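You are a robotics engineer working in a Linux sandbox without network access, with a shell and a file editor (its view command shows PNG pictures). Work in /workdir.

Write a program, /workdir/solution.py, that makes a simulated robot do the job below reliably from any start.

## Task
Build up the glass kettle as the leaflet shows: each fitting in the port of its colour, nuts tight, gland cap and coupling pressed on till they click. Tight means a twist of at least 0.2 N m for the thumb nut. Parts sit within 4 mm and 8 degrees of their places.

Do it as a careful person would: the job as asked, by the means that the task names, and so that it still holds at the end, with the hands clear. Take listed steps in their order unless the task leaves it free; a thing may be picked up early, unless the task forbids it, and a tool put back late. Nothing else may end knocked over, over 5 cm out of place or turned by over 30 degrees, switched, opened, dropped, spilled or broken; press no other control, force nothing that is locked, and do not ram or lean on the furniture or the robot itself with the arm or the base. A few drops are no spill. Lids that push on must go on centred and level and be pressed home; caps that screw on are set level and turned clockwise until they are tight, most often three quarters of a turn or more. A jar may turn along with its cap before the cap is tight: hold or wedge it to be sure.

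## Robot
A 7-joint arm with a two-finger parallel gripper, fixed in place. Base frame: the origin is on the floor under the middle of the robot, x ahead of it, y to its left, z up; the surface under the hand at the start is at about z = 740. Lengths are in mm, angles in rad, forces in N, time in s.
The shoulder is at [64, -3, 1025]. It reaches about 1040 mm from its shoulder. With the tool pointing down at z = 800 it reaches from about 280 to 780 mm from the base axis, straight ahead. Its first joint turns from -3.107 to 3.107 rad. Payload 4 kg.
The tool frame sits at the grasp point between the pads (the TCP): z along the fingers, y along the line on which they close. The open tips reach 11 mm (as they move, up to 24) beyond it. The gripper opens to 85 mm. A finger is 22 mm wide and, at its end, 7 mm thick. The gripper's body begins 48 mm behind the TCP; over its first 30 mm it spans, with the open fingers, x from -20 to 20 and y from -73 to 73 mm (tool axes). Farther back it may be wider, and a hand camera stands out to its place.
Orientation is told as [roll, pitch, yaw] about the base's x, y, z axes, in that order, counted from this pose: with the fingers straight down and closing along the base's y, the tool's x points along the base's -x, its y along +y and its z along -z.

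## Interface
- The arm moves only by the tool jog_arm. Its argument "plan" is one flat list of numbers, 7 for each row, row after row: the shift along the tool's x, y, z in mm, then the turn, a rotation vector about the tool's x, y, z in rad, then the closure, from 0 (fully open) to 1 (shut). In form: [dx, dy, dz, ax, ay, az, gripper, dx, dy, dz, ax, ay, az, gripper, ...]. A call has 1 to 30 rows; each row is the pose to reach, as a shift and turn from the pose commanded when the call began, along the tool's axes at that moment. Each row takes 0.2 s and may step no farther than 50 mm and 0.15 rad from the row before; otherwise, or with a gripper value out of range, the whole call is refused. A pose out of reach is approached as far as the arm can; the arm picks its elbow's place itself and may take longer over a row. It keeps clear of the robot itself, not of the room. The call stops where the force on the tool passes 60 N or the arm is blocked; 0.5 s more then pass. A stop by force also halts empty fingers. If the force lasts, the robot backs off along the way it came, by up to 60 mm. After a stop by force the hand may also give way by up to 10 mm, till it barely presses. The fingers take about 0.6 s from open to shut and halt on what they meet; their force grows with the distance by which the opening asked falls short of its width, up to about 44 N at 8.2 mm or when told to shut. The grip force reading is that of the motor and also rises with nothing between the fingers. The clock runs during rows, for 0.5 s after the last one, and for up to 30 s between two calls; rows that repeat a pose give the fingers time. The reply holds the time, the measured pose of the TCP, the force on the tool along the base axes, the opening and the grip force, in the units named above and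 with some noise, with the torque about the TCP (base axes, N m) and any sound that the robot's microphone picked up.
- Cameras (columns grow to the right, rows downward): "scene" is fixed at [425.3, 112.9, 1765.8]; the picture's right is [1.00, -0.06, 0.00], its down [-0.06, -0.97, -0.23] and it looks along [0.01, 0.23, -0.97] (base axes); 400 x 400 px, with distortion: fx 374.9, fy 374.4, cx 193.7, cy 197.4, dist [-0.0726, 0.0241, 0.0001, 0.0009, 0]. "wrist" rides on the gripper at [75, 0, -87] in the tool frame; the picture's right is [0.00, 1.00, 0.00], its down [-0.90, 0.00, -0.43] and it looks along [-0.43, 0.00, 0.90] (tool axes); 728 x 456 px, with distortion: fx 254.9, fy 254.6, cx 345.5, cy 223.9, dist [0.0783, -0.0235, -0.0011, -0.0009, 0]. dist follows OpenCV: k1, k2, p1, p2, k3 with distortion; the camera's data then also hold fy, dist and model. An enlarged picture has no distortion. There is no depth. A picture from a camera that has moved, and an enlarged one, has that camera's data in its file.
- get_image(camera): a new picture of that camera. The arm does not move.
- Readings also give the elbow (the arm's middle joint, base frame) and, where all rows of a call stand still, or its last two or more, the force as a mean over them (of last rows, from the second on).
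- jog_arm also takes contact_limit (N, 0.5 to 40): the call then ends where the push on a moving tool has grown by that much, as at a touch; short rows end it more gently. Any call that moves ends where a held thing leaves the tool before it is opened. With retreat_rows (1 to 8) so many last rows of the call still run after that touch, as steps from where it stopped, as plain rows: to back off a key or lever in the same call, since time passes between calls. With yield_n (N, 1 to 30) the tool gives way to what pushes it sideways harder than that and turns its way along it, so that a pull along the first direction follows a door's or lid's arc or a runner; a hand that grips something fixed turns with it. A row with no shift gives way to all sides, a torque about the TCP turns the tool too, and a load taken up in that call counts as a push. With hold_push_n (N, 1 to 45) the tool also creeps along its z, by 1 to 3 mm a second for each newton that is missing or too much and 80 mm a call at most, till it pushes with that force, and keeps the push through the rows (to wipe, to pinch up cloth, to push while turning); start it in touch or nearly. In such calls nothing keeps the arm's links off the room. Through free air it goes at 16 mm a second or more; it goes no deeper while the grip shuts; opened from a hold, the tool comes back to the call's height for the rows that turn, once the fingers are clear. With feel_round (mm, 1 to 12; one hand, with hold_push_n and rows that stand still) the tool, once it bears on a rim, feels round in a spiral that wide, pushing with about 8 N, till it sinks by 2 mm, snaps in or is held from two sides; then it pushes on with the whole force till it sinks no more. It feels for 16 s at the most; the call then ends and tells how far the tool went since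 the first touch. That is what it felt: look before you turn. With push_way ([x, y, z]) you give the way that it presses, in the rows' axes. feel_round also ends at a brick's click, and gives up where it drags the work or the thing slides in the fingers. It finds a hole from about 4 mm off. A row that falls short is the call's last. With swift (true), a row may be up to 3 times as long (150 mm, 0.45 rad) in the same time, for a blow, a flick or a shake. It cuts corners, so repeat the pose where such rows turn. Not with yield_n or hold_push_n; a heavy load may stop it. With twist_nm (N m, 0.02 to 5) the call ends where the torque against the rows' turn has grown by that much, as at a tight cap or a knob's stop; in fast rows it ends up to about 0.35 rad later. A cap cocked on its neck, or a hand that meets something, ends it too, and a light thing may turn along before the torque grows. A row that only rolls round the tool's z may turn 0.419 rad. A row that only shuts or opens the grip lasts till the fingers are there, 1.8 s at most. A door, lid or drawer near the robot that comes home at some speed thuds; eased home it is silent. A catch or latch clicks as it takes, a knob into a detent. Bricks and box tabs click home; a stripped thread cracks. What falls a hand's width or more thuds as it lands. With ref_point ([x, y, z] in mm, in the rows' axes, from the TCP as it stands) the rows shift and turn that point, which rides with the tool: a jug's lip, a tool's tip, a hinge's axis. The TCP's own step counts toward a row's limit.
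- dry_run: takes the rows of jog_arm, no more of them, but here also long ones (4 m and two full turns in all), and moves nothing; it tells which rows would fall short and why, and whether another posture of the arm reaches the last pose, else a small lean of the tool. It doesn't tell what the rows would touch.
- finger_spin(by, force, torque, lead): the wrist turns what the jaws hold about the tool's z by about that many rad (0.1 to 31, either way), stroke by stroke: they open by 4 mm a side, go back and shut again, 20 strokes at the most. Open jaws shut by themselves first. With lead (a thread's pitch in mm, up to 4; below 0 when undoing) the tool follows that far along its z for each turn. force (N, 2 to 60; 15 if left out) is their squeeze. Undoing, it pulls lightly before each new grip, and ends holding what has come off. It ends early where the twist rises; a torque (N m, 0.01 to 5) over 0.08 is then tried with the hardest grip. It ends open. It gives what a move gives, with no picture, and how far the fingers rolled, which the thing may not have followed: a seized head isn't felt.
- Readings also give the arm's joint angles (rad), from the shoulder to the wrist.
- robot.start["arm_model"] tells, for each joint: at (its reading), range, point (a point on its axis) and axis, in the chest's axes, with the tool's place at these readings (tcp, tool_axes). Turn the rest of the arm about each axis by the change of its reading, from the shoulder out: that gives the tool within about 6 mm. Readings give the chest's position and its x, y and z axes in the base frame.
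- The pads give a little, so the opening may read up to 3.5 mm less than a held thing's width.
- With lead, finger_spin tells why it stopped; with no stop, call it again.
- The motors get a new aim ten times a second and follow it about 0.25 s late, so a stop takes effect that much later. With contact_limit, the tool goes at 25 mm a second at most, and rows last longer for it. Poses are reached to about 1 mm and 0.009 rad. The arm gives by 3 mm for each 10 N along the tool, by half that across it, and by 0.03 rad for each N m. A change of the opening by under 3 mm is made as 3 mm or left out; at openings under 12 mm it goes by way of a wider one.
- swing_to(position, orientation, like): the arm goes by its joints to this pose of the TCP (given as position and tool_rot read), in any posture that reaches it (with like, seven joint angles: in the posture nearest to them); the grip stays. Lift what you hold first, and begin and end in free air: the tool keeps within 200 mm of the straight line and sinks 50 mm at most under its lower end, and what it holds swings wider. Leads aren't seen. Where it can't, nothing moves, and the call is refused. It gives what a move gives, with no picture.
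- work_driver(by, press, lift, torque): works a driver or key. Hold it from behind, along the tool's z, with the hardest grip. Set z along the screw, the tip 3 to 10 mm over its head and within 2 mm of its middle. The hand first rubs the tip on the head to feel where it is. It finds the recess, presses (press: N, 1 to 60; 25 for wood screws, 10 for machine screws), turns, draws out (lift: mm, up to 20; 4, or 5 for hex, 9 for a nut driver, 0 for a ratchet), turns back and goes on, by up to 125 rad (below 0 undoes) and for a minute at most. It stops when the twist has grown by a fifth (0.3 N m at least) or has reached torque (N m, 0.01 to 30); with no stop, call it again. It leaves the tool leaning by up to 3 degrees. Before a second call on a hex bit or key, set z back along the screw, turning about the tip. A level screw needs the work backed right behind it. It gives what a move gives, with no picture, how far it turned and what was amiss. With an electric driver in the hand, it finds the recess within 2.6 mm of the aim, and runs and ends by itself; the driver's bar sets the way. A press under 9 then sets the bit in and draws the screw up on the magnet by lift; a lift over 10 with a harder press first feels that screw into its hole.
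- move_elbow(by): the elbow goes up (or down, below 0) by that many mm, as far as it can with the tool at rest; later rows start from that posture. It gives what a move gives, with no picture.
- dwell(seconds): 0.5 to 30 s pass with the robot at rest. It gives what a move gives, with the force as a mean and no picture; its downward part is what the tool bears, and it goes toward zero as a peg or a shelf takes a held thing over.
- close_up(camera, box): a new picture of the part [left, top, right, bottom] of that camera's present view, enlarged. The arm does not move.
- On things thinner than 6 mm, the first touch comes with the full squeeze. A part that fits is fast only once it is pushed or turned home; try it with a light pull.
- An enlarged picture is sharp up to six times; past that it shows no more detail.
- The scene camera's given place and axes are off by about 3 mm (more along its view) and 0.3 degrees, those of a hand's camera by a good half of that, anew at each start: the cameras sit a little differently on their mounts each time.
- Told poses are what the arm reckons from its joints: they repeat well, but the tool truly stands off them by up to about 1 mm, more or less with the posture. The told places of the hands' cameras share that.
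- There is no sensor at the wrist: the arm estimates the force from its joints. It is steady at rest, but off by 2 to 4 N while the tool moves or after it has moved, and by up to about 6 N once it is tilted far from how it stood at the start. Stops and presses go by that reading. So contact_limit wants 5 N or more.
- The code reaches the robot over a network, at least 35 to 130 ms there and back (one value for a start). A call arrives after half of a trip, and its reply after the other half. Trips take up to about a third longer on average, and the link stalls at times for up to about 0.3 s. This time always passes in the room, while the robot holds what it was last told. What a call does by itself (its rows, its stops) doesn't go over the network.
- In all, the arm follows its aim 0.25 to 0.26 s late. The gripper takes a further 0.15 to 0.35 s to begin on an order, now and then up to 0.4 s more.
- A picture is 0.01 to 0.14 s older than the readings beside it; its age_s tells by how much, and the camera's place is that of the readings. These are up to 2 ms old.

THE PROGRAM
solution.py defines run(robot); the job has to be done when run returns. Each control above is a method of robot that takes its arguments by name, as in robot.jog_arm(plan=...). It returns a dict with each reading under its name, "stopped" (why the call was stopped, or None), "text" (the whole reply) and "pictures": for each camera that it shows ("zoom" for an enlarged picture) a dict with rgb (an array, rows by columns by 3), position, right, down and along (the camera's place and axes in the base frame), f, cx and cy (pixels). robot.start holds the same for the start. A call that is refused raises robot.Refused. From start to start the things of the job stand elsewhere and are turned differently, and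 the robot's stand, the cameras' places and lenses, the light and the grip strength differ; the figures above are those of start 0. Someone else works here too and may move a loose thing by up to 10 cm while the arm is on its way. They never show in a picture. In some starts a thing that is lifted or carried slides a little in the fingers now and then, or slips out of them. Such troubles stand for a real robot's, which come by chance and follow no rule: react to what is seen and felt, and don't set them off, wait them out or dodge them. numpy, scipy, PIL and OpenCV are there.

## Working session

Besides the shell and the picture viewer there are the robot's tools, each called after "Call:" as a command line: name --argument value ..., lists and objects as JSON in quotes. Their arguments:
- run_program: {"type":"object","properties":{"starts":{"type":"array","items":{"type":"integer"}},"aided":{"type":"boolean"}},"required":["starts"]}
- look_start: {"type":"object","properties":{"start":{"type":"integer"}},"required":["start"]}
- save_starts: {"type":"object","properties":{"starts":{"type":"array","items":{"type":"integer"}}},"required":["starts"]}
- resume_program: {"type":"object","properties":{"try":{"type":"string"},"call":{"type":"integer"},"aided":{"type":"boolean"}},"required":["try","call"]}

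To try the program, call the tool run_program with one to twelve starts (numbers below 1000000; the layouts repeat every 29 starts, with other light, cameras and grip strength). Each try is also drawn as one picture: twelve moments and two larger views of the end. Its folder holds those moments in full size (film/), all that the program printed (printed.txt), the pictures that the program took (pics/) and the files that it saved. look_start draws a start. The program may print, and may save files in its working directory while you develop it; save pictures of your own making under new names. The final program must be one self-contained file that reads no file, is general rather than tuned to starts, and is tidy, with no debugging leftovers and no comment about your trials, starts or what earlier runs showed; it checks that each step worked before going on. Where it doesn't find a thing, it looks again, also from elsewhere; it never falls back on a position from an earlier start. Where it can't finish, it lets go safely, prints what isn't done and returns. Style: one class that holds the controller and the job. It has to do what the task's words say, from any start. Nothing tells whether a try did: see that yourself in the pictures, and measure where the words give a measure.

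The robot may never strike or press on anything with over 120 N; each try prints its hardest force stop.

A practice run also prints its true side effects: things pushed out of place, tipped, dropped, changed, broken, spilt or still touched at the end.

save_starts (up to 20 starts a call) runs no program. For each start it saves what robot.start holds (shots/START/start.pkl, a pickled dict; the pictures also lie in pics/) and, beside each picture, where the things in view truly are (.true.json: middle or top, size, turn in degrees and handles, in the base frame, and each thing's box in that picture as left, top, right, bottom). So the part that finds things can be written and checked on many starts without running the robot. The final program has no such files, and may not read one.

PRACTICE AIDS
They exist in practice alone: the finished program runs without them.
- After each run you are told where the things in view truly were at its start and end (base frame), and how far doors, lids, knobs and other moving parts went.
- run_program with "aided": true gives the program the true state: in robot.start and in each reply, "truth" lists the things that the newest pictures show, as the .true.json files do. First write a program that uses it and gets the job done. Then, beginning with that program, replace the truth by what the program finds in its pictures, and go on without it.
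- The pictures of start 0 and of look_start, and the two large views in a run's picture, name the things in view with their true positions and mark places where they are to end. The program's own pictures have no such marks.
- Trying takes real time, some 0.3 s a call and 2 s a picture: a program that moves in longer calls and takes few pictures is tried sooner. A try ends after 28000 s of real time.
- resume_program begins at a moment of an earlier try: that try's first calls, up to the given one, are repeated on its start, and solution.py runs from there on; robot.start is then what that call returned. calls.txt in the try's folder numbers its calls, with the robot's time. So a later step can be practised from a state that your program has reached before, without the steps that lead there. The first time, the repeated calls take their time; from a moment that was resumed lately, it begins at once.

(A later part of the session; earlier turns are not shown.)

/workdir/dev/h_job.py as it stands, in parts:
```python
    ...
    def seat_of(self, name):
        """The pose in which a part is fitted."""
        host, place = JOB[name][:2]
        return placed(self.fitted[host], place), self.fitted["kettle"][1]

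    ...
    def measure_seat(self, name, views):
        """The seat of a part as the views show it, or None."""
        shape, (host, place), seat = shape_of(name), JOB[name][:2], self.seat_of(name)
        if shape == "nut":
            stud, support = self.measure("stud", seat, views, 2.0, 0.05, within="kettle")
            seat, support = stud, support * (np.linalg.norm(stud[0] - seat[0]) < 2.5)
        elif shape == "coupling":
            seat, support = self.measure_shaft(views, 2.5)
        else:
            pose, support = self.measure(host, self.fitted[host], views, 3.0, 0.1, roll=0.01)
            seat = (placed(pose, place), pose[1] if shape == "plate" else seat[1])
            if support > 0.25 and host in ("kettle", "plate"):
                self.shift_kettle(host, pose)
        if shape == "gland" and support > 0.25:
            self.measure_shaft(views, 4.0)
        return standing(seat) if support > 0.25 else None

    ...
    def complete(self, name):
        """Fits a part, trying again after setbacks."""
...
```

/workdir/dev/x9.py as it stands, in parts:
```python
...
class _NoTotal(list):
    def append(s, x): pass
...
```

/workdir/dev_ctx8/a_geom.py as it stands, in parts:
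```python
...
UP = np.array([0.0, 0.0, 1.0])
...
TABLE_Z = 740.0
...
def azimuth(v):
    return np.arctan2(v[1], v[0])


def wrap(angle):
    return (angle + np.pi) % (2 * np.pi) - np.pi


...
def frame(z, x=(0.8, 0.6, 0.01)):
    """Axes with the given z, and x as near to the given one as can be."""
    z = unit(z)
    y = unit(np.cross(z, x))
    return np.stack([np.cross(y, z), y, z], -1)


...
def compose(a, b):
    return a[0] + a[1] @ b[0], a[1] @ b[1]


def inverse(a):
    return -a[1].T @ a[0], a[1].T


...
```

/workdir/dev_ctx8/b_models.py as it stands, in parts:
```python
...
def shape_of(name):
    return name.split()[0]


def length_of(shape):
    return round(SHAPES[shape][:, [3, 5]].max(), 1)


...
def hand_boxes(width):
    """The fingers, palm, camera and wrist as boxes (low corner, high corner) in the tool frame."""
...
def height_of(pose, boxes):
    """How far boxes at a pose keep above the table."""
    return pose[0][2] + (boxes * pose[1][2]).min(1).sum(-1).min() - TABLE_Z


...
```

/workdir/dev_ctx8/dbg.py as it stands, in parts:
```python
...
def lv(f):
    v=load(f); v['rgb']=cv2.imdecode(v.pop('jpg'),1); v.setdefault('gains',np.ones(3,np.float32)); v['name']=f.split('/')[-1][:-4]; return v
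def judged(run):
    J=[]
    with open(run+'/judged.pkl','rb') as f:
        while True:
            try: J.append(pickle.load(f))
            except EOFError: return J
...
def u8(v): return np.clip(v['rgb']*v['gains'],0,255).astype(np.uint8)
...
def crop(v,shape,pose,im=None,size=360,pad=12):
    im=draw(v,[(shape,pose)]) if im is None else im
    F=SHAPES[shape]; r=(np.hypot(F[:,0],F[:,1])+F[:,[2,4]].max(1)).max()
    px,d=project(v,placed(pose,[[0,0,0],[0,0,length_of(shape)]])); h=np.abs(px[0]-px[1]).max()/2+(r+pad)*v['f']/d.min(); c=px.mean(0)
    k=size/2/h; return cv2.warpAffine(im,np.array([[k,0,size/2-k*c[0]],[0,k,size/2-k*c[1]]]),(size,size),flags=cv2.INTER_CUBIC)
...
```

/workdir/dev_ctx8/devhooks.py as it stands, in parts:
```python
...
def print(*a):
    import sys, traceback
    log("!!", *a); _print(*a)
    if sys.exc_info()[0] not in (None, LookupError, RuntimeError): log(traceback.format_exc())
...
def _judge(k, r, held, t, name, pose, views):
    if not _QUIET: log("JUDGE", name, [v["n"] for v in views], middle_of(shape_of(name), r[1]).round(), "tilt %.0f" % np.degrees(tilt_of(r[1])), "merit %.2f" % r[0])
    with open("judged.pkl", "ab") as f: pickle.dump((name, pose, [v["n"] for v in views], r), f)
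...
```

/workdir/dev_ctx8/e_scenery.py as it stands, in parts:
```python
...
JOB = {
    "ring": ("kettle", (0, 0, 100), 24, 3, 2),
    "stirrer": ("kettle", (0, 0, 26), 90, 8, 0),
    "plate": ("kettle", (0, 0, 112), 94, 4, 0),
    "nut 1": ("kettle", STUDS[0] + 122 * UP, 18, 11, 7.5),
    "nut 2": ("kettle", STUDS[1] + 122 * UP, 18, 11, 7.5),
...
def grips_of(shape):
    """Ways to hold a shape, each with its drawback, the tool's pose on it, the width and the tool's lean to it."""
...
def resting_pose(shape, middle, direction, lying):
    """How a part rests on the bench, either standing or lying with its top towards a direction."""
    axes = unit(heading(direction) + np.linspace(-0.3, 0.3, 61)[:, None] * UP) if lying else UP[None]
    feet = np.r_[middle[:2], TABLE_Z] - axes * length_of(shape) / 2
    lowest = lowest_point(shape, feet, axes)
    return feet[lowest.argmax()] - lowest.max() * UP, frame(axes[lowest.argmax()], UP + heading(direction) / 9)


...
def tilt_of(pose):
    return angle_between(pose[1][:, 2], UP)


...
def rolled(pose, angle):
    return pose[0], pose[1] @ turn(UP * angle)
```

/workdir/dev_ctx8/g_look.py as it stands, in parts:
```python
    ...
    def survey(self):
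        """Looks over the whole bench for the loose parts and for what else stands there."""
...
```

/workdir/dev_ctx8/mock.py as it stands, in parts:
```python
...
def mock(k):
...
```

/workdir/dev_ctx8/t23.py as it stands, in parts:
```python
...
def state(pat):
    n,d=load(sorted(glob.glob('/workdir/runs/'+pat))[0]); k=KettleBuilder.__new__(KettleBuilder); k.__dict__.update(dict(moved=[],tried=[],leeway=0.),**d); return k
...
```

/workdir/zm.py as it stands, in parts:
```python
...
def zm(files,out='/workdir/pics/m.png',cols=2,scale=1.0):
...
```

```bash
cd /workdir && ls runs/031_start121/film | head -20; python3 - <<'EOF'
import cv2,numpy as np,glob
ims=[]
for s in (118,120,121,122,119,123):
    im=cv2.imread(f'runs/031_start{s}/film.png'); print(im.shape)
    h,w=im.shape[:2]; ims.append(im)
EOF
W=130 ./S 031_start121 "DROPS" | cut -c1-130 | sed -n 5,50p
```

```text
00_0s.png
01_22s.png
02_51s.png
03_73s.png
04_90s.png
05_139s.png
06_164s.png
07_199s.png
08_248s.png
09_330s.png
10_404s.png
11_474s.png
(1000, 1280, 3)
(1000, 1280, 3)
(1000, 1280, 3)
(1000, 1280, 3)
(1000, 1280, 3)
(1000, 1280, 3)
MEASURE 113 ring d [-0.55 0.42 0.03] tilt 0.1 rel [167.6 -41.05 -0.71] tiltabs 0.0 support 0.86 ERR [-0.2 -0.3 -0.6] 0
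JUDGE ring [111,113] [499. 226. 745.] tilt 0 merit 1.07
!! Trying again: the ring slipped out of the fingers.
LYING ON ring ['nut 2']
PLAN nut 2 cost 1.37 on [ 0. 0. 27.57] lean 0 pickz -1.00 open 33 rel 47 short 0 cpu 0.8 
MEASURE 155 nut 2 d [-5.63 -0.38 0.11] tilt 0.0 rel [171.03 99.87 -0.58] tiltabs 0.0 support 0.91 ERR [-5.1 -0.1 0.2] 0
JUDGE nut 2 [153,155] [601. 323. 748.] tilt 0 merit 1.25
 #163 t200 j 3 p [394.7,226.3,846.0] [-0.001,0.005,1.18] f [-0.1,0.1,0.9] tz 0.27 w 30.7 0.2 q3 0.0 {'heard': 'thud'}
!! Trying again: the nut 2 slipped out of the fingers.
PLAN ring cost 1.21 on [ 50.23 -13.46 27.95] lean 0 pickz -1.00 open 38 rel 38 short 0 cpu 0.2 
MEASURE 171 ring d [-0.2 -0.12 -0.41] tilt 0.7 rel [156.26 100.56 -0.42] tiltabs 0.2 support 0.71 ERR [ 112.9 -21.2 -193.2] 0
JUDGE ring [169,171] [591. 334. 746.] tilt 0 merit 0.97
HELD 179 ring [-0. -1.12 -0. ] [ 0.06 -0.07 0. ] support 0.67 cpu 0.1 ERR [-0.1 -0.1 0.2] -180 was ERR [-1.1 0.2 0.3] -180
MEASURE 181 kettle d [-0.3 0.04 -0.2 ] tilt 0.0 rel [-0.24 -0.18 -0.2 ] tiltabs 0.1 support 0.65 
INSERT ring False [-2.22 -3.12 38.24]
HELD 193 ring [-0.38 0.06 -0.37] [-0.5 0.16 -0.15] support 0.63 cpu 0.1 ERR [-0.1 0.5 -0.6] -178 was ERR [-0. 0.2 -1.5] -179
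MEASURE 195 kettle d [ 0.13 -0.05 -0.27] tilt 0.0 rel [ 0.12 0.06 -0.27] tiltabs 0.0 support 0.64 
INSERT ring False [-0.87 1.97 38.79]
!! Trying again: the ring doesn't go in.
PLAN ring cost 1.23 on [ 45.03 -26. 27.95] lean 0 pickz -1.00 open 38 rel 38 short 0 cpu 0.2 
MEASURE 215 ring d [-0.09 -0.13 0.49] tilt 0.7 rel [156.65 101.5 -0.4 ] tiltabs 0.3 support 0.71 ERR [ 0.6 -0.2 -0.2] -180
JUDGE ring [213,215] [592. 334. 746.] tilt 0 merit 0.98
HELD 225 ring [ 0.14 -1.04 0.03] [-0.29 -0.3 -0.1 ] support 0.64 cpu 0.1 ERR [0.1 0.2 0. ] -180 was ERR [ 0.3 1.2 -0.2] -180
MEASURE 227 kettle d [0.37 0.14 0.17] tilt 0.0 rel [0.16 0.36 0.17] tiltabs 0.0 support 0.74 
INSERT ring False [-3.17 -3.71 38.41]
HELD 239 ring [-0.13 0.26 -0.19] [-0.42 0.25 -0.14] support 0.65 cpu 0.1 ERR [ 0.6 0.3 -0.6] -180 was ERR [ 0.7 0. -1.2] -180
MEASURE 241 kettle d [-0.18 -0.09 -0.14] tilt 0.0 rel [-0.06 -0.19 -0.14] tiltabs 0.0 support 0.66 
INSERT ring False [-3.71 -4.82 40.41]
!! Trying again: the ring doesn't go in.
!! GAVE UP ring
!! DEV LIMIT
END clock 474.1 cpu 83.97677765 mem 480
```

View /workdir/runs/031_start121/film.png

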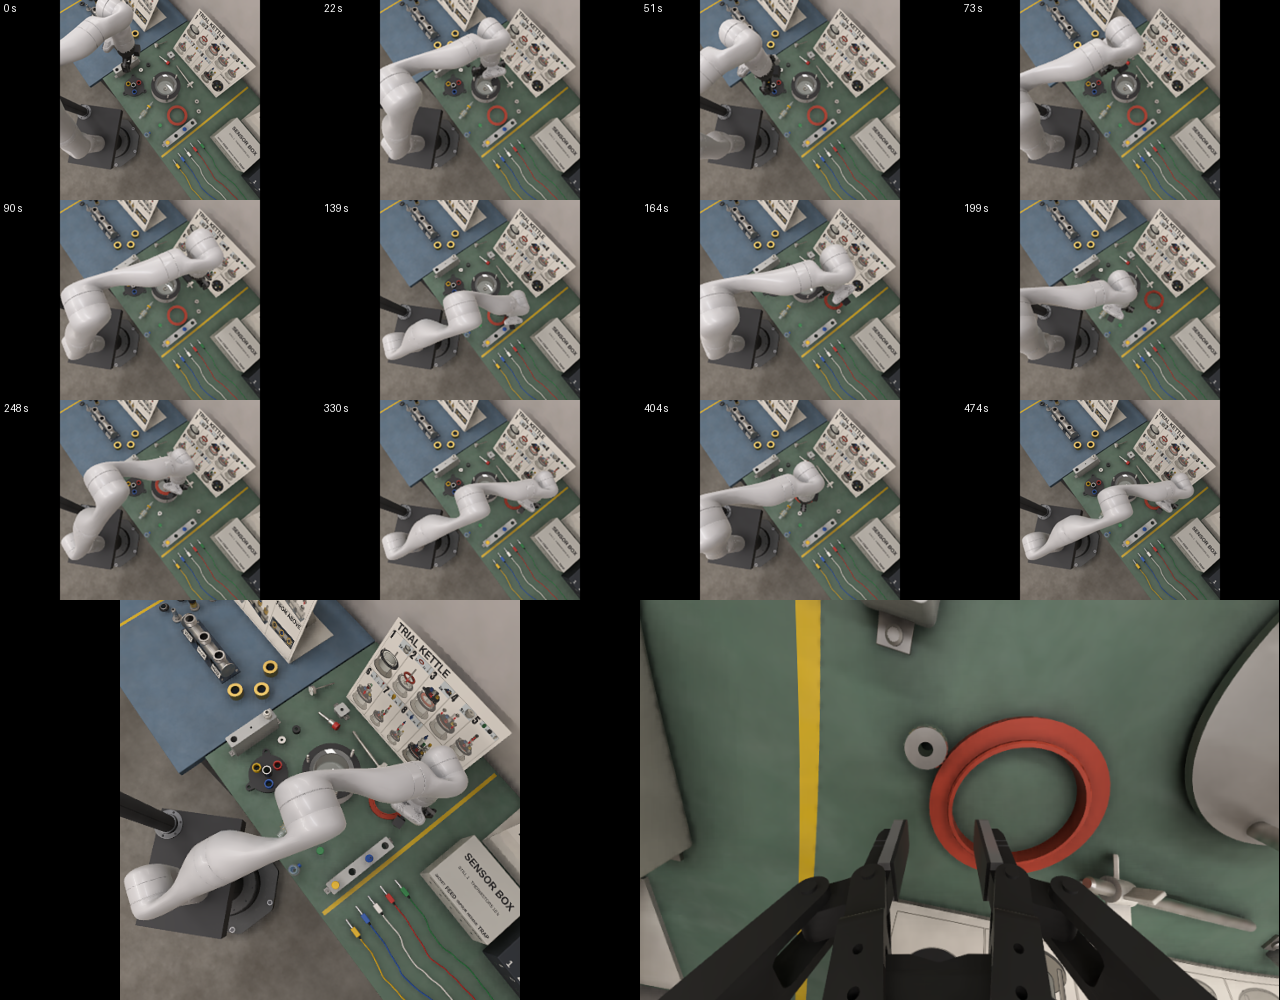

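```bash
cd /workdir && python3 - <<'EOF'
import cv2,numpy as np,glob
ims=[]
for s in (118,120,122,119,123,116):
    im=cv2.imread(f'runs/031_start{s}/film.png')[600:,640:]; im=cv2.resize(im,None,fx=.75,fy=.75,interpolation=cv2.INTER_AREA); cv2.putText(im,str(s),(5,20),0,.7,(0,255,255),2); ims.append(im)
cv2.imwrite('pics/m.png',np.vstack([np.hstack(ims[:3]),np.hstack(ims[3:])]))
EOF
for s in 118 120 122; do echo == $s; W=120 ./S 031_start$s "^DROP " | grep -v "^MEAS\|^HELD" | cut -c1-110 | uniq | head -24; done
```

```text
== 118
!! Trying again: the stirrer slipped out of the fingers.
SURVEY cpu 56 23678 466
== state 265 survey
PLAN stirrer None cpu 0.4 
PLAN stirrer None cpu 0.4 leeway 3
PLAN stirrer None cpu 0.4 leeway 6
PLAN stirrer cost 3.58 on [ 0.91 -15.07 92.46] lean 135 pickz -0.35 open 32 rel 32 short 0 cpu 2.4 leeway 6
JUDGE stirrer [269,273,275] [732. 148. 817.] tilt 148 merit 0.19
!! Trying again: the stirrer isn't where it was.
PLAN stirrer None cpu 0.1 leeway 6
PLAN stirrer cost 5.35 on [-14.01 -9.81 95.96] lean 135 pickz -0.70 open 24 rel 32 short 0 cpu 4.2 leeway 6
JUDGE stirrer [307,311,313] [763. 28. 827.] tilt 165 merit 0.21
!! Trying again: the stirrer isn't where it was.
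PLAN stirrer None cpu 0.3 leeway 6
PLAN stirrer None cpu 4.4 leeway 6
PLAN stirrer None cpu 0.3 leeway 9
PLAN stirrer None cpu 4.6 leeway 9
PLAN stirrer None cpu 4.7 leeway 9
PLAN stirrer None cpu 0.3 leeway 12
PLAN stirrer None cpu 5.4 leeway 12
PLAN stirrer None cpu 5.1 leeway 12
PLAN stirrer None cpu 0.3 leeway 15
PLAN stirrer None cpu 5.4 leeway 15
PLAN stirrer None cpu 5.3 leeway 15
== 120
!! Trying again: the stirrer slipped out of the fingers.
PLAN stirrer None cpu 3.0 
PLAN stirrer None cpu 3.0 leeway 3
PLAN stirrer None cpu 3.1 leeway 6
PLAN stirrer None cpu 3.2 leeway 9
PLAN stirrer None cpu 3.1 leeway 12
PLAN stirrer None cpu 3.0 leeway 15
PLAN stirrer None cpu 3.0 leeway 18
!! Trying again: there is no way to take the stirrer.
PLAN stirrer None cpu 1.1 
PLAN stirrer None cpu 1.1 leeway 3
PLAN stirrer None cpu 1.1 leeway 6
PLAN stirrer None cpu 1.0 leeway 6
PLAN stirrer None cpu 1.1 leeway 9
PLAN stirrer None cpu 1.0 leeway 9
PLAN stirrer None cpu 1.1 leeway 12
PLAN stirrer None cpu 1.0 leeway 12
PLAN stirrer None cpu 1.1 leeway 15
PLAN stirrer None cpu 1.0 leeway 15
PLAN stirrer None cpu 1.1 leeway 18
PLAN stirrer None cpu 1.0 leeway 18
!! Trying again: there is no way to take the stirrer.
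PLAN stirrer cost 1.04 on [ -3.56 -1.19 138.01] lean 15 pickz -0.98 open 32 rel 32 short 0 cpu 4.6 
JUDGE stirrer [234,236,238] [575. 314. 845.] tilt 20 merit 0.63
== 122
!! Trying again: the ring slipped out of the fingers.
PLAN ring cost 1.27 on [-13.46 50.23 27.95] lean 0 pickz -1.00 open 38 rel 38 short 0 cpu 0.3 
JUDGE ring [147,149] [449. 474. 746.] tilt 0 merit 0.93
INSERT ring True [ 0.64 -0.56 3.02]
CHECK ring 4.22
!! Trying again: the ring doesn't sit in its place.
PLAN ring cost 1.29 on [-36.77 36.77 27.95] lean 0 pickz -1.00 open 38 rel 38 short 0 cpu 0.4 
JUDGE ring [182,184] [515. 337. 850.] tilt 0 merit 0.97
INSERT ring False [-2.16 1.37 39.36]
INSERT ring False [-3.04 2.12 38.81]
!! Trying again: the ring doesn't go in.
PLAN ring cost 1.28 on [-45.03 26. 27.95] lean 0 pickz -1.00 open 38 rel 38 short 0 cpu 0.3 
JUDGE ring [228,230] [515. 337. 850.] tilt 0 merit 0.97
INSERT ring False [-0.37 0.18 38.26]
INSERT ring False [-0.79 -2.08 39.26]
!! Trying again: the ring doesn't go in.
!! GAVE UP ring
!! DEV LIMIT
END clock 485.0 cpu 83.815996143 mem 488
```

View /workdir/pics/m.png

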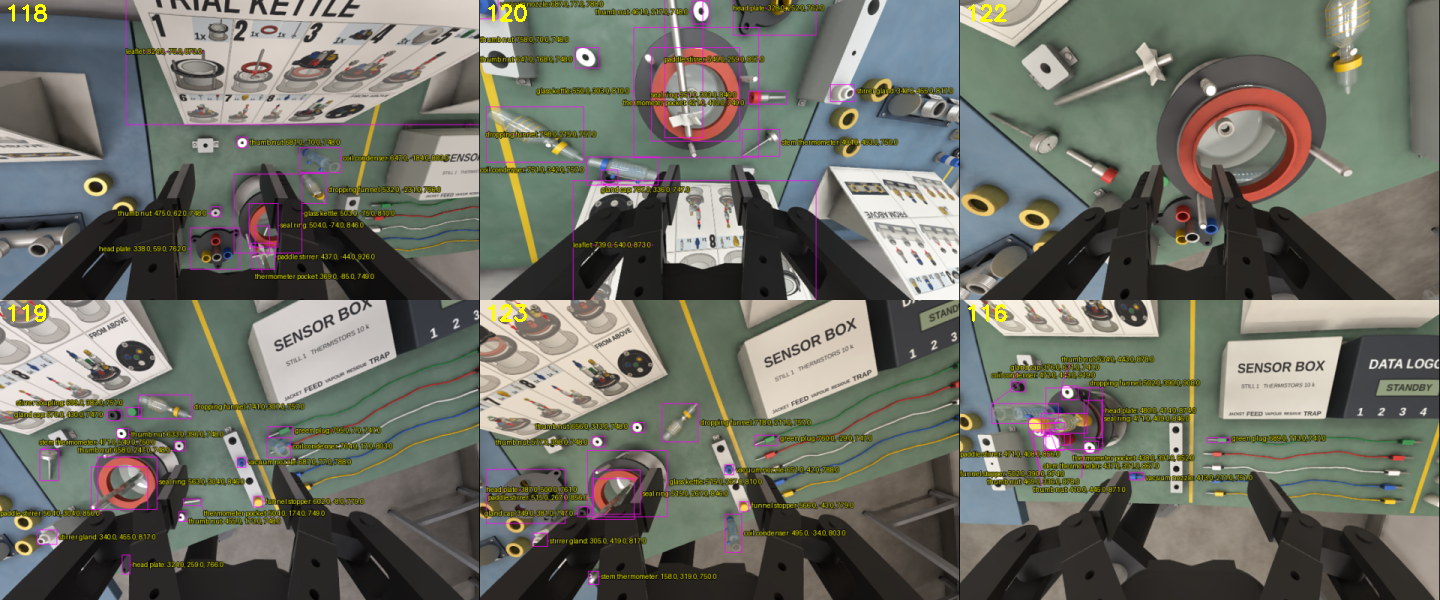

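```bash
cd /workdir && cat > /tmp/a.py <<'EOF'
exec(open('/workdir/dev/dbg.py').read())
p=(np.array([483.,-74,844]),np.eye(3))
ims=[crop(v,'ring',p,im=u8(v)) for v in [lv(f'runs/030_start97/v{n}.pkl') for n in (169,183)]]
J=judged('runs/031_start121')
for j in [j for j in J if j[0]=='ring'][-1:]:
    for n in j[2]: v=lv(f'runs/031_start121/v{n:03d}.pkl'); ims.append(crop(v,'ring',j[3][1],im=u8(v)))
zm(ims,cols=4)
EOF
python3 /tmp/a.py
```

```text
(no output)
```

View /workdir/pics/m.png

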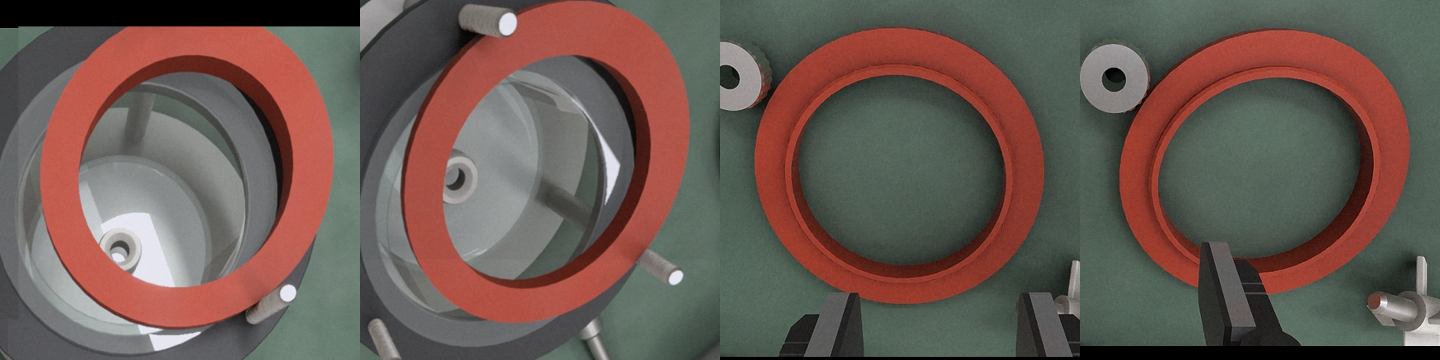

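```bash
cd /workdir && cat dev/t23.py | head -30; cat dev/t25.py; grep -h "^IDENT" runs/031_start120/log.txt | grep -o "'stirrer': ([^)]*)"; grep -h "^IDENT" runs/031_start118/log.txt | grep -o "'stirrer': ([^)]*)";  grep -h "^IDENT" runs/031_start116/log.txt | grep -o "'gland': ([^)]*)\|'nozzle': ([^)]*)" | uniq | tr '\n' ' '
```

```text
# offline planning from survey states
exec(open('/workdir/dev/dbg.py').read())
exec(''.join(open(f).read() for f in sorted(glob.glob('/workdir/dev/[f-h]_*.py'))))
def state(pat):
    n,d=load(sorted(glob.glob('/workdir/runs/'+pat))[0]); k=KettleBuilder.__new__(KettleBuilder); k.__dict__.update(dict(moved=[],tried=[],leeway=0.),**d); return k
def show(k,name,r):
    return "%s:%s"%(name[:4], ("%.1f/l%.0f/o%.0f/r%.0f/s%d" % (r["cost"], np.degrees(np.arccos(np.clip(-r["on"][1][2, 2],-1,1))), r["opening"]-r["width"], r["release"]-r["width"], r["short"])).replace('/o22','').replace('/r22','').replace('/s0','').replace('/l0','') if r else 'NONE')
if __name__=='__main__':
  for s in sys.argv[1:]:
    k=state(f'*_start{s}/state_*survey.pkl'); out=[]; t0=time.process_time()
    for name in JOB:
        if name in k.loose:
            on=k.lying_on(name)
            for k.leeway in np.arange(0,19,3.):
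                r=k.plan_fitting(name); tag=''
                if not r and k.leeway>=6: r=k.plan_laying(name); tag='LAY'
                if r: break
            out.append(show(k,name,r)+(str(on) if on else '')+(' <<%s %d>>'%(tag,k.leeway) if k.leeway else ''))
            k.loose.pop(name)
        else: out.append(name+' UNSEEN')
        k.fitted[name]=k.seat_of(name)
    print(s,int(s)%29,' '.join(out),'cpu %.0f'%(time.process_time()-t0),flush=True)
# why no plan: STARTNO NAME ...
exec(open('/workdir/dev/t23.py').read().split("if __name__")[0])
def why(k,name):
    shape,pose,points=shape_of(name),k.loose[name],k.obstacles(name)
    print(name,'at',middle_of(shape,pose),'tilt',np.degrees(tilt_of(pose)),'dist from base',np.linalg.norm((middle_of(shape,pose)-k.base)[:2]))
    start = np.arctan2(pose[1][2, 1], pose[1][2, 0]) if abs(pose[1][2, 2]) < 0.95 else 0.0
    ch=[(g,compose(rolled(pose,r),g['tool'])) for g in grips_of(shape) for r in start+np.arange(24)*np.pi/12]
    ch=[(g,t) for g,t in ch if t[1][2,2]<-.3 and height_of(t,hand_boxes(g['width']))>1.5]
    aw=k.awkwardness([t for g,t in ch],60); ok=[c for c,a in zip(ch,aw) if np.isfinite(a)]
    ok=ok[::max(1,len(ok)//300)]
    h=[k.hindrance(t,g['width'],points)[0] for g,t in ok]
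    parts=np.vstack([placed(p,surface_of(s)) for s,p in k.parts(name)])
    h2=[k.hindrance(t,g['width'],parts)[0] for g,t in ok]
    print(' choices',len(ch),'reach',np.isfinite(aw).sum(),'of',len(ok),'room',np.isfinite(h).sum(),'room w/o scenery',np.isfinite(h2).sum(), sorted(set(round(np.degrees(g['lean'])) for (g,t),x in zip(ok,h) if np.isfinite(x))))
def topview(k,name,half=130):
    c=middle_of(shape_of(name),k.loose[name]); S=2; im=np.zeros((2*half*S,2*half*S,3),np.uint8)
    def put(P,col):
        for p in P[np.argsort(P[:,2])]:
            u=((p[0]-c[0]+half)*S,(half-(p[1]-c[1]))*S); h=p[2]-TABLE_Z
            if 0<=u[0]<im.shape[1] and 0<=u[1]<im.shape[0]: cv2.circle(im,(int(u[0]),int(u[1])),2,col(h),-1)
    put(k.scenery,lambda h:tuple(int(x) for x in cv2.applyColorMap(np.uint8([[min(255,h*2.5)]]),cv2.COLORMAP_JET)[0,0]))
    for s,p in k.parts(name): put(placed(p,surface_of(s)),lambda h:(150,150,150))
    put(placed(k.loose[name],surface_of(shape_of(name))),lambda h:(255,255,255))
    b=unit((k.base-c)[:2]); cv2.line(im,(half*S,half*S),(int((half+b[0]*200)*S),int((half-b[1]*200)*S)),(0,255,0),1)
    return im
if __name__=='__main__':
    ims=[]
    for a in sys.argv[1:]:
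        s,name=a.split(':'); name=name.replace('_',' '); k=state(f'*_start{s}/state_*survey.pkl')
        for n in list(JOB)[:list(JOB).index(name)]: k.loose.pop(n,None); k.fitted[n]=k.seat_of(n)
        why(k,name); im=topview(k,name)
        K,close,wide,base=tour(int(s)); c=middle_of(shape_of(name),k.loose[name]); v=views_of(c,close,K,1)[0]
        g=grid_round(c,np.eye(3),130,130,.5); ph=rectify(v,u8(v),g,10)[:520,:520,::-1]
        ph=cv2.resize(ph,(520,520))[::-1]
        ims.append(np.vstack([im,ph]))
    cv2.imwrite('/workdir/pics/m.png',cv2.resize(np.hstack(ims),None,fx=.7,fy=.7,interpolation=cv2.INTER_AREA))
'stirrer': ([647, 382, 757], 96)
'stirrer': ([546, 333, 810], 140)
'stirrer': ([594, 295, 816], 147)
'stirrer': ([577, 324, 850], 21)
'stirrer': ([670, 15, 764], 89)
'stirrer': ([738, 152, 816], 147)
'stirrer': ([759, 32, 831], 165)
'stirrer': ([812, -141, 824], 155)
'nozzle': ([580, 183, 789], 0) 'gland': ([234, 560, 818], 0) 'nozzle': ([580, 183, 789], 0) 'gland': ([234, 560, 818], 0) 'nozzle': ([580, 183, 789], 0) 'gland': ([234, 560, 818], 0) 'nozzle': ([580, 183, 789], 0) 'gland': ([463, 339, 870], 0) 'nozzle': ([580, 183, 789], 0) 'gland': ([646, 207, 758], 64) 'gland': ([0, 0, -977], 0) 'gland': ([481, 468, 848], 0) 'gland': ([744, 448, 764], 0) 'gland': ([197, 670, 762], 0) 'nozzle': ([402, 124, 752], 89) 'gland': ([461, 340, 877], 116) 'gland': ([628, 236, 771], 95) 'nozzle': ([413, 210, 752], 90) 'gland': ([632, 231, 768], 102) 'gland': ([454, 650, 755], 78) 
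```

```bash
cd /workdir && cat > dev/t30.py <<'EOF'
# synthetic toppled parts: which can be planned directly / by re-laying.  usage: t30.py START [names]
exec(open('/workdir/dev/mock.py').read().split("if __name__")[0])
import io
s=sys.argv[1]; rng=np.random.default_rng(int(s))
for name in [a.replace('_',' ') for a in sys.argv[2:]] or ('nut 1','gland','cap','coupling','stopper','nozzle'):
  for stance in ('lying','lying','lying','flipped','flipped'):
    k=mock(state(f'*_start{s}/state_*survey.pkl')); k.strayed=False
    for n in list(JOB)[:list(JOB).index(name)]: k.loose.pop(n,None); k.fitted[n]=k.seat_of(n)
    shape=shape_of(name); spots=k.bare_spots[np.linalg.norm(k.bare_spots-k.fitted['kettle'][0],axis=1)<300]
    spot=spots[rng.integers(len(spots))]; a=rng.uniform(0,6.28)
    k.loose[name]=resting_pose(shape,spot,a,True) if stance=='lying' else (spot+length_of(shape)*UP,frame(-UP))
    t0=time.process_time(); k.look_for=lambda n:(_ for _ in ()).throw(RuntimeError('lost')); plans=[]; T=k.take
    def tk(n,p):
        plans.append('%s c%.1f l%.0f t%.0f'%(n[:3],p['cost'],np.degrees(np.arccos(np.clip(-p['on'][1][2,2],-1,1))),np.degrees(tilt_of(p['goal'])))); return T(n,p)
    k.take=tk; out=io.StringIO(); tilt=np.degrees(tilt_of(k.loose[name]))
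    with contextlib.redirect_stdout(out):
        try: k.complete(name); r='ok'
        except RuntimeError as e: r='FAIL'
    print(s,name,stance,'tilt %.0f'%tilt,'r %.0f'%np.linalg.norm((spot-k.base)[:2]),'dir %.0f'%np.degrees(wrap(a-azimuth(spot-k.base))),r,plans,'cpu %.0f'%(time.process_time()-t0),flush=True)
EOF
(OMP_NUM_THREADS=1 timeout 550 python3 dev/t30.py 99 nut_1 gland cap > /tmp/m1.txt 2>&1 & OMP_NUM_THREADS=1 timeout 550 python3 dev/t30.py 99 coupling stopper nozzle > /tmp/m2.txt 2>&1; wait); cat /tmp/m1.txt /tmp/m2.txt | cut -c1-200
```

```text
Traceback (most recent call last):
  File "/workdir/dev/t30.py", line 2, in <module>
    exec(open('/workdir/dev/mock.py').read().split("if __name__")[0])
    ~~~~^^^^^^^^^^^^^^^^^^^^^^^^^^^^^^^^^^^^^^^^^^^^^^^^^^^^^^^^^^^^^
  File "<string>", line 2
    exec(open('/workdir/dev/t23.py').read().split("
                                                  ^
SyntaxError: unterminated string literal (detected at line 2)
Traceback (most recent call last):
  File "/workdir/dev/t30.py", line 2, in <module>
    exec(open('/workdir/dev/mock.py').read().split("if __name__")[0])
    ~~~~^^^^^^^^^^^^^^^^^^^^^^^^^^^^^^^^^^^^^^^^^^^^^^^^^^^^^^^^^^^^^
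  File "<string>", line 2
    exec(open('/workdir/dev/t23.py').read().split("
                                                  ^
SyntaxError: unterminated string literal (detected at line 2)
```

```bash
cd /workdir && sed -i '2s/split("if __name__")/split("\\nif __name__")/' dev/t30.py && (OMP_NUM_THREADS=1 timeout 550 python3 dev/t30.py 99 nut_1 gland cap > /tmp/m1.txt 2>&1 & OMP_NUM_THREADS=1 timeout 550 python3 dev/t30.py 99 coupling stopper nozzle > /tmp/m2.txt 2>&1; wait); cat /tmp/m1.txt /tmp/m2.txt | cut -c1-200
```

```text
99 nut 1 lying tilt 90 r 707 dir 173 FAIL [] cpu 11
99 nut 1 lying tilt 90 r 626 dir 165 ok ['nut c3.5 l45 t0'] cpu 1
99 nut 1 lying tilt 90 r 696 dir -173 FAIL [] cpu 9
99 nut 1 flipped tilt 180 r 720 dir 177 FAIL [] cpu 2
99 nut 1 flipped tilt 180 r 618 dir 162 FAIL [] cpu 2
99 gland lying tilt 90 r 523 dir 143 FAIL [] cpu 9
99 gland lying tilt 90 r 381 dir -58 ok ['gla c3.1 l45 t0', 'gla c0.9 l0 t0'] cpu 4
99 gland lying tilt 90 r 656 dir 23 FAIL ['gla c4.1 l135 t90', 'gla c4.0 l135 t90'] cpu 3
99 gland flipped tilt 180 r 658 dir 122 FAIL [] cpu 2
99 gland flipped tilt 180 r 549 dir 32 FAIL [] cpu 2
99 cap lying tilt 90 r 685 dir -70 FAIL ['cap c4.3 l135 t90', 'cap c4.2 l135 t90'] cpu 4
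99 cap lying tilt 90 r 553 dir 112 FAIL ['cap c4.2 l135 t90', 'cap c4.1 l135 t90'] cpu 5
99 cap lying tilt 90 r 626 dir -19 FAIL [] cpu 5
99 cap flipped tilt 180 r 654 dir 76 FAIL [] cpu 2
99 cap flipped tilt 180 r 562 dir 141 FAIL [] cpu 2
99 coupling lying tilt 90 r 707 dir 173 FAIL [] cpu 8
99 coupling lying tilt 90 r 626 dir 165 ok ['cou c3.3 l45 t0'] cpu 1
99 coupling lying tilt 90 r 696 dir -173 FAIL [] cpu 7
99 coupling flipped tilt 180 r 720 dir 177 FAIL [] cpu 2
99 coupling flipped tilt 180 r 618 dir 162 FAIL [] cpu 2
99 stopper lying tilt 73 r 523 dir 143 FAIL [] cpu 11
99 stopper lying tilt 73 r 381 dir -58 ok ['sto c3.3 l45 t0', 'sto c0.9 l0 t0'] cpu 5
99 stopper lying tilt 73 r 656 dir 23 ok ['sto c6.6 l135 t73', 'sto c2.5 l45 t0', 'sto c0.9 l0 t0'] cpu 9
99 stopper flipped tilt 180 r 658 dir 122 FAIL [] cpu 2
99 stopper flipped tilt 180 r 549 dir 32 FAIL [] cpu 2
99 nozzle lying tilt 90 r 685 dir -70 FAIL ['noz c3.9 l135 t90', 'noz c4.0 l135 t90'] cpu 4
99 nozzle lying tilt 90 r 553 dir 112 ok ['noz c4.3 l135 t90', 'noz c3.9 l45 t0', 'noz c0.9 l0 t0'] cpu 6
99 nozzle lying tilt 90 r 626 dir -19 FAIL [] cpu 3
99 nozzle flipped tilt 180 r 654 dir 76 FAIL ['noz c3.8 l135 t90', 'noz c4.0 l135 t90'] cpu 3
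99 nozzle flipped tilt 180 r 562 dir 141 ok ['noz c3.9 l135 t90', 'noz c3.9 l45 t0', 'noz c0.9 l0 t0'] cpu 6
```

```bash
cd /workdir && cat > /tmp/a.py <<'EOF'
exec(open('/workdir/dev/mock.py').read().split("\nif __name__")[0])
for shape in ('nut','gland','cap','coupling','stopper','nozzle'):
    print(shape)
    for g in grips_of(shape):
        if g['lean']>.7:
            o,a=inverse(g['tool']); 
            ly=resting_pose(shape,np.zeros(3),0,True); h=max(height_of(t,hand_boxes(g['width'])) for t in [compose(rolled(ly,r),g['tool']) for r in (0,np.pi)])
            up=height_of(compose((TABLE_Z*UP,np.eye(3)),g['tool']),hand_boxes(g['width'])); dn=height_of(compose(((TABLE_Z+length_of(shape))*UP,frame(-UP)),g['tool']),hand_boxes(g['width']))
            print('  lean %.0f side %d db %.1f  lying %.1f upright %.1f flipped %.1f'%(np.degrees(g['lean']),-np.sign(a[0,2]),g['drawback'],h,up,dn))
EOF
python3 /tmp/a.py 2>&1 | awk '/lean/{ if ($8>1.4) print; next} {print}' | head -90
```

```text
nut
  lean 45 side 1 db 1.8  lying 6.4 upright -8.1 flipped -298.8
  lean 45 side 1 db 1.8  lying 6.4 upright -4.6 flipped -302.3
  lean 45 side 1 db 1.4  lying 4.4 upright -8.1 flipped -298.8
  lean 45 side 1 db 1.5  lying 4.4 upright -4.6 flipped -302.3
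  lean 45 side 1 db 1.3  lying 2.4 upright -8.1 flipped -298.8
  lean 45 side 1 db 1.4  lying 2.4 upright -4.6 flipped -302.3
  lean 45 side -1 db 2.1  lying 6.4 upright -8.1 flipped -298.8
  lean 45 side -1 db 2.1  lying 6.4 upright -4.6 flipped -302.3
  lean 45 side -1 db 1.7  lying 4.4 upright -8.1 flipped -298.8
  lean 45 side -1 db 1.8  lying 4.4 upright -4.6 flipped -302.3
  lean 45 side -1 db 1.6  lying 2.4 upright -8.1 flipped -298.8
  lean 45 side -1 db 1.7  lying 2.4 upright -4.6 flipped -302.3
  lean 135 side 1 db 3.3  lying 6.4 upright -296.8 flipped -10.1
  lean 135 side 1 db 3.3  lying 6.4 upright -293.3 flipped -13.6
  lean 135 side 1 db 3.0  lying 4.4 upright -296.8 flipped -10.1
  lean 135 side 1 db 3.1  lying 4.4 upright -293.3 flipped -13.6
  lean 135 side 1 db 2.8  lying 2.4 upright -296.8 flipped -10.1
  lean 135 side 1 db 3.0  lying 2.4 upright -293.3 flipped -13.6
  lean 135 side -1 db 3.6  lying 6.4 upright -296.8 flipped -10.1
  lean 135 side -1 db 3.6  lying 6.4 upright -293.3 flipped -13.6
  lean 135 side -1 db 3.3  lying 4.4 upright -296.8 flipped -10.1
  lean 135 side -1 db 3.4  lying 4.4 upright -293.3 flipped -13.6
  lean 135 side -1 db 3.1  lying 2.4 upright -296.8 flipped -10.1
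  lean 135 side -1 db 3.3  lying 2.4 upright -293.3 flipped -13.6
gland
  lean 45 side 1 db 1.7  lying 7.0 upright 11.4 flipped -289.3
  lean 45 side 1 db 1.8  lying 7.0 upright 14.9 flipped -292.8
  lean 45 side 1 db 1.4  lying 5.0 upright 11.4 flipped -289.3
  lean 45 side 1 db 1.5  lying 5.0 upright 14.9 flipped -292.8
  lean 45 side 1 db 1.2  lying 3.0 upright 11.4 flipped -289.3
  lean 45 side 1 db 1.4  lying 3.0 upright 14.9 flipped -292.8
  lean 45 side -1 db 2.0  lying 7.0 upright 11.4 flipped -289.3
  lean 45 side -1 db 2.1  lying 7.0 upright 14.9 flipped -292.8
  lean 45 side -1 db 1.7  lying 5.0 upright 11.4 flipped -289.3
  lean 45 side -1 db 1.8  lying 5.0 upright 14.9 flipped -292.8
  lean 45 side -1 db 1.5  lying 3.0 upright 11.4 flipped -289.3
  lean 45 side -1 db 1.7  lying 3.0 upright 14.9 flipped -292.8
  lean 135 side 1 db 3.3  lying 7.0 upright -277.3 flipped -0.6
  lean 135 side 1 db 3.3  lying 7.0 upright -273.8 flipped -4.1
  lean 135 side 1 db 3.0  lying 5.0 upright -277.3 flipped -0.6
  lean 135 side 1 db 3.1  lying 5.0 upright -273.8 flipped -4.1
  lean 135 side 1 db 2.8  lying 3.0 upright -277.3 flipped -0.6
  lean 135 side 1 db 2.9  lying 3.0 upright -273.8 flipped -4.1
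  lean 135 side -1 db 3.6  lying 7.0 upright -277.3 flipped -0.6
  lean 135 side -1 db 3.6  lying 7.0 upright -273.8 flipped -4.1
  lean 135 side -1 db 3.3  lying 5.0 upright -277.3 flipped -0.6
  lean 135 side -1 db 3.4  lying 5.0 upright -273.8 flipped -4.1
  lean 135 side -1 db 3.1  lying 3.0 upright -277.3 flipped -0.6
  lean 135 side -1 db 3.2  lying 3.0 upright -273.8 flipped -4.1
cap
  lean 45 side 1 db 1.8  lying 7.0 upright -11.1 flipped -298.8
  lean 45 side 1 db 1.8  lying 7.0 upright -7.6 flipped -302.3
  lean 45 side 1 db 1.4  lying 5.0 upright -11.1 flipped -298.8
  lean 45 side 1 db 1.6  lying 5.0 upright -7.6 flipped -302.3
  lean 45 side 1 db 1.3  lying 3.0 upright -11.1 flipped -298.8
  lean 45 side 1 db 1.4  lying 3.0 upright -7.6 flipped -302.3
  lean 45 side -1 db 2.1  lying 7.0 upright -11.1 flipped -298.8
  lean 45 side -1 db 2.1  lying 7.0 upright -7.6 flipped -302.3
  lean 45 side -1 db 1.7  lying 5.0 upright -11.1 flipped -298.8
  lean 45 side -1 db 1.9  lying 5.0 upright -7.6 flipped -302.3
  lean 45 side -1 db 1.6  lying 3.0 upright -11.1 flipped -298.8
  lean 45 side -1 db 1.7  lying 3.0 upright -7.6 flipped -302.3
  lean 135 side 1 db 3.3  lying 7.0 upright -299.8 flipped -10.1
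  lean 135 side 1 db 3.4  lying 7.0 upright -296.3 flipped -13.6
  lean 135 side 1 db 3.0  lying 5.0 upright -299.8 flipped -10.1
  lean 135 side 1 db 3.2  lying 5.0 upright -296.3 flipped -13.6
  lean 135 side 1 db 2.9  lying 3.0 upright -299.8 flipped -10.1
  lean 135 side 1 db 3.0  lying 3.0 upright -296.3 flipped -13.6
  lean 135 side -1 db 3.6  lying 7.0 upright -299.8 flipped -10.1
  lean 135 side -1 db 3.7  lying 7.0 upright -296.3 flipped -13.6
  lean 135 side -1 db 3.3  lying 5.0 upright -299.8 flipped -10.1
  lean 135 side -1 db 3.5  lying 5.0 upright -296.3 flipped -13.6
  lean 135 side -1 db 3.2  lying 3.0 upright -299.8 flipped -10.1
  lean 135 side -1 db 3.3  lying 3.0 upright -296.3 flipped -13.6
coupling
  lean 45 side 1 db 1.8  lying 5.0 upright -5.1 flipped -297.0
  lean 45 side 1 db 1.7  lying 5.0 upright -1.6 flipped -300.5
  lean 45 side 1 db 1.4  lying 3.0 upright -5.1 flipped -297.0
  lean 45 side 1 db 1.4  lying 3.0 upright -1.6 flipped -300.5
  lean 45 side -1 db 2.1  lying 5.0 upright -5.1 flipped -297.0
  lean 45 side -1 db 2.0  lying 5.0 upright -1.6 flipped -300.5
  lean 45 side -1 db 1.7  lying 3.0 upright -5.1 flipped -297.0
  lean 45 side -1 db 1.7  lying 3.0 upright -1.6 flipped -300.5
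  lean 135 side 1 db 3.3  lying 5.0 upright -294.0 flipped -8.1
  lean 135 side 1 db 3.3  lying 5.0 upright -290.5 flipped -11.6
  lean 135 side 1 db 3.0  lying 3.0 upright -294.0 flipped -8.1
  lean 135 side 1 db 3.0  lying 3.0 upright -290.5 flipped -11.6
  lean 135 side -1 db 3.6  lying 5.0 upright -294.0 flipped -8.1
  lean 135 side -1 db 3.6  lying 5.0 upright -290.5 flipped -11.6
```

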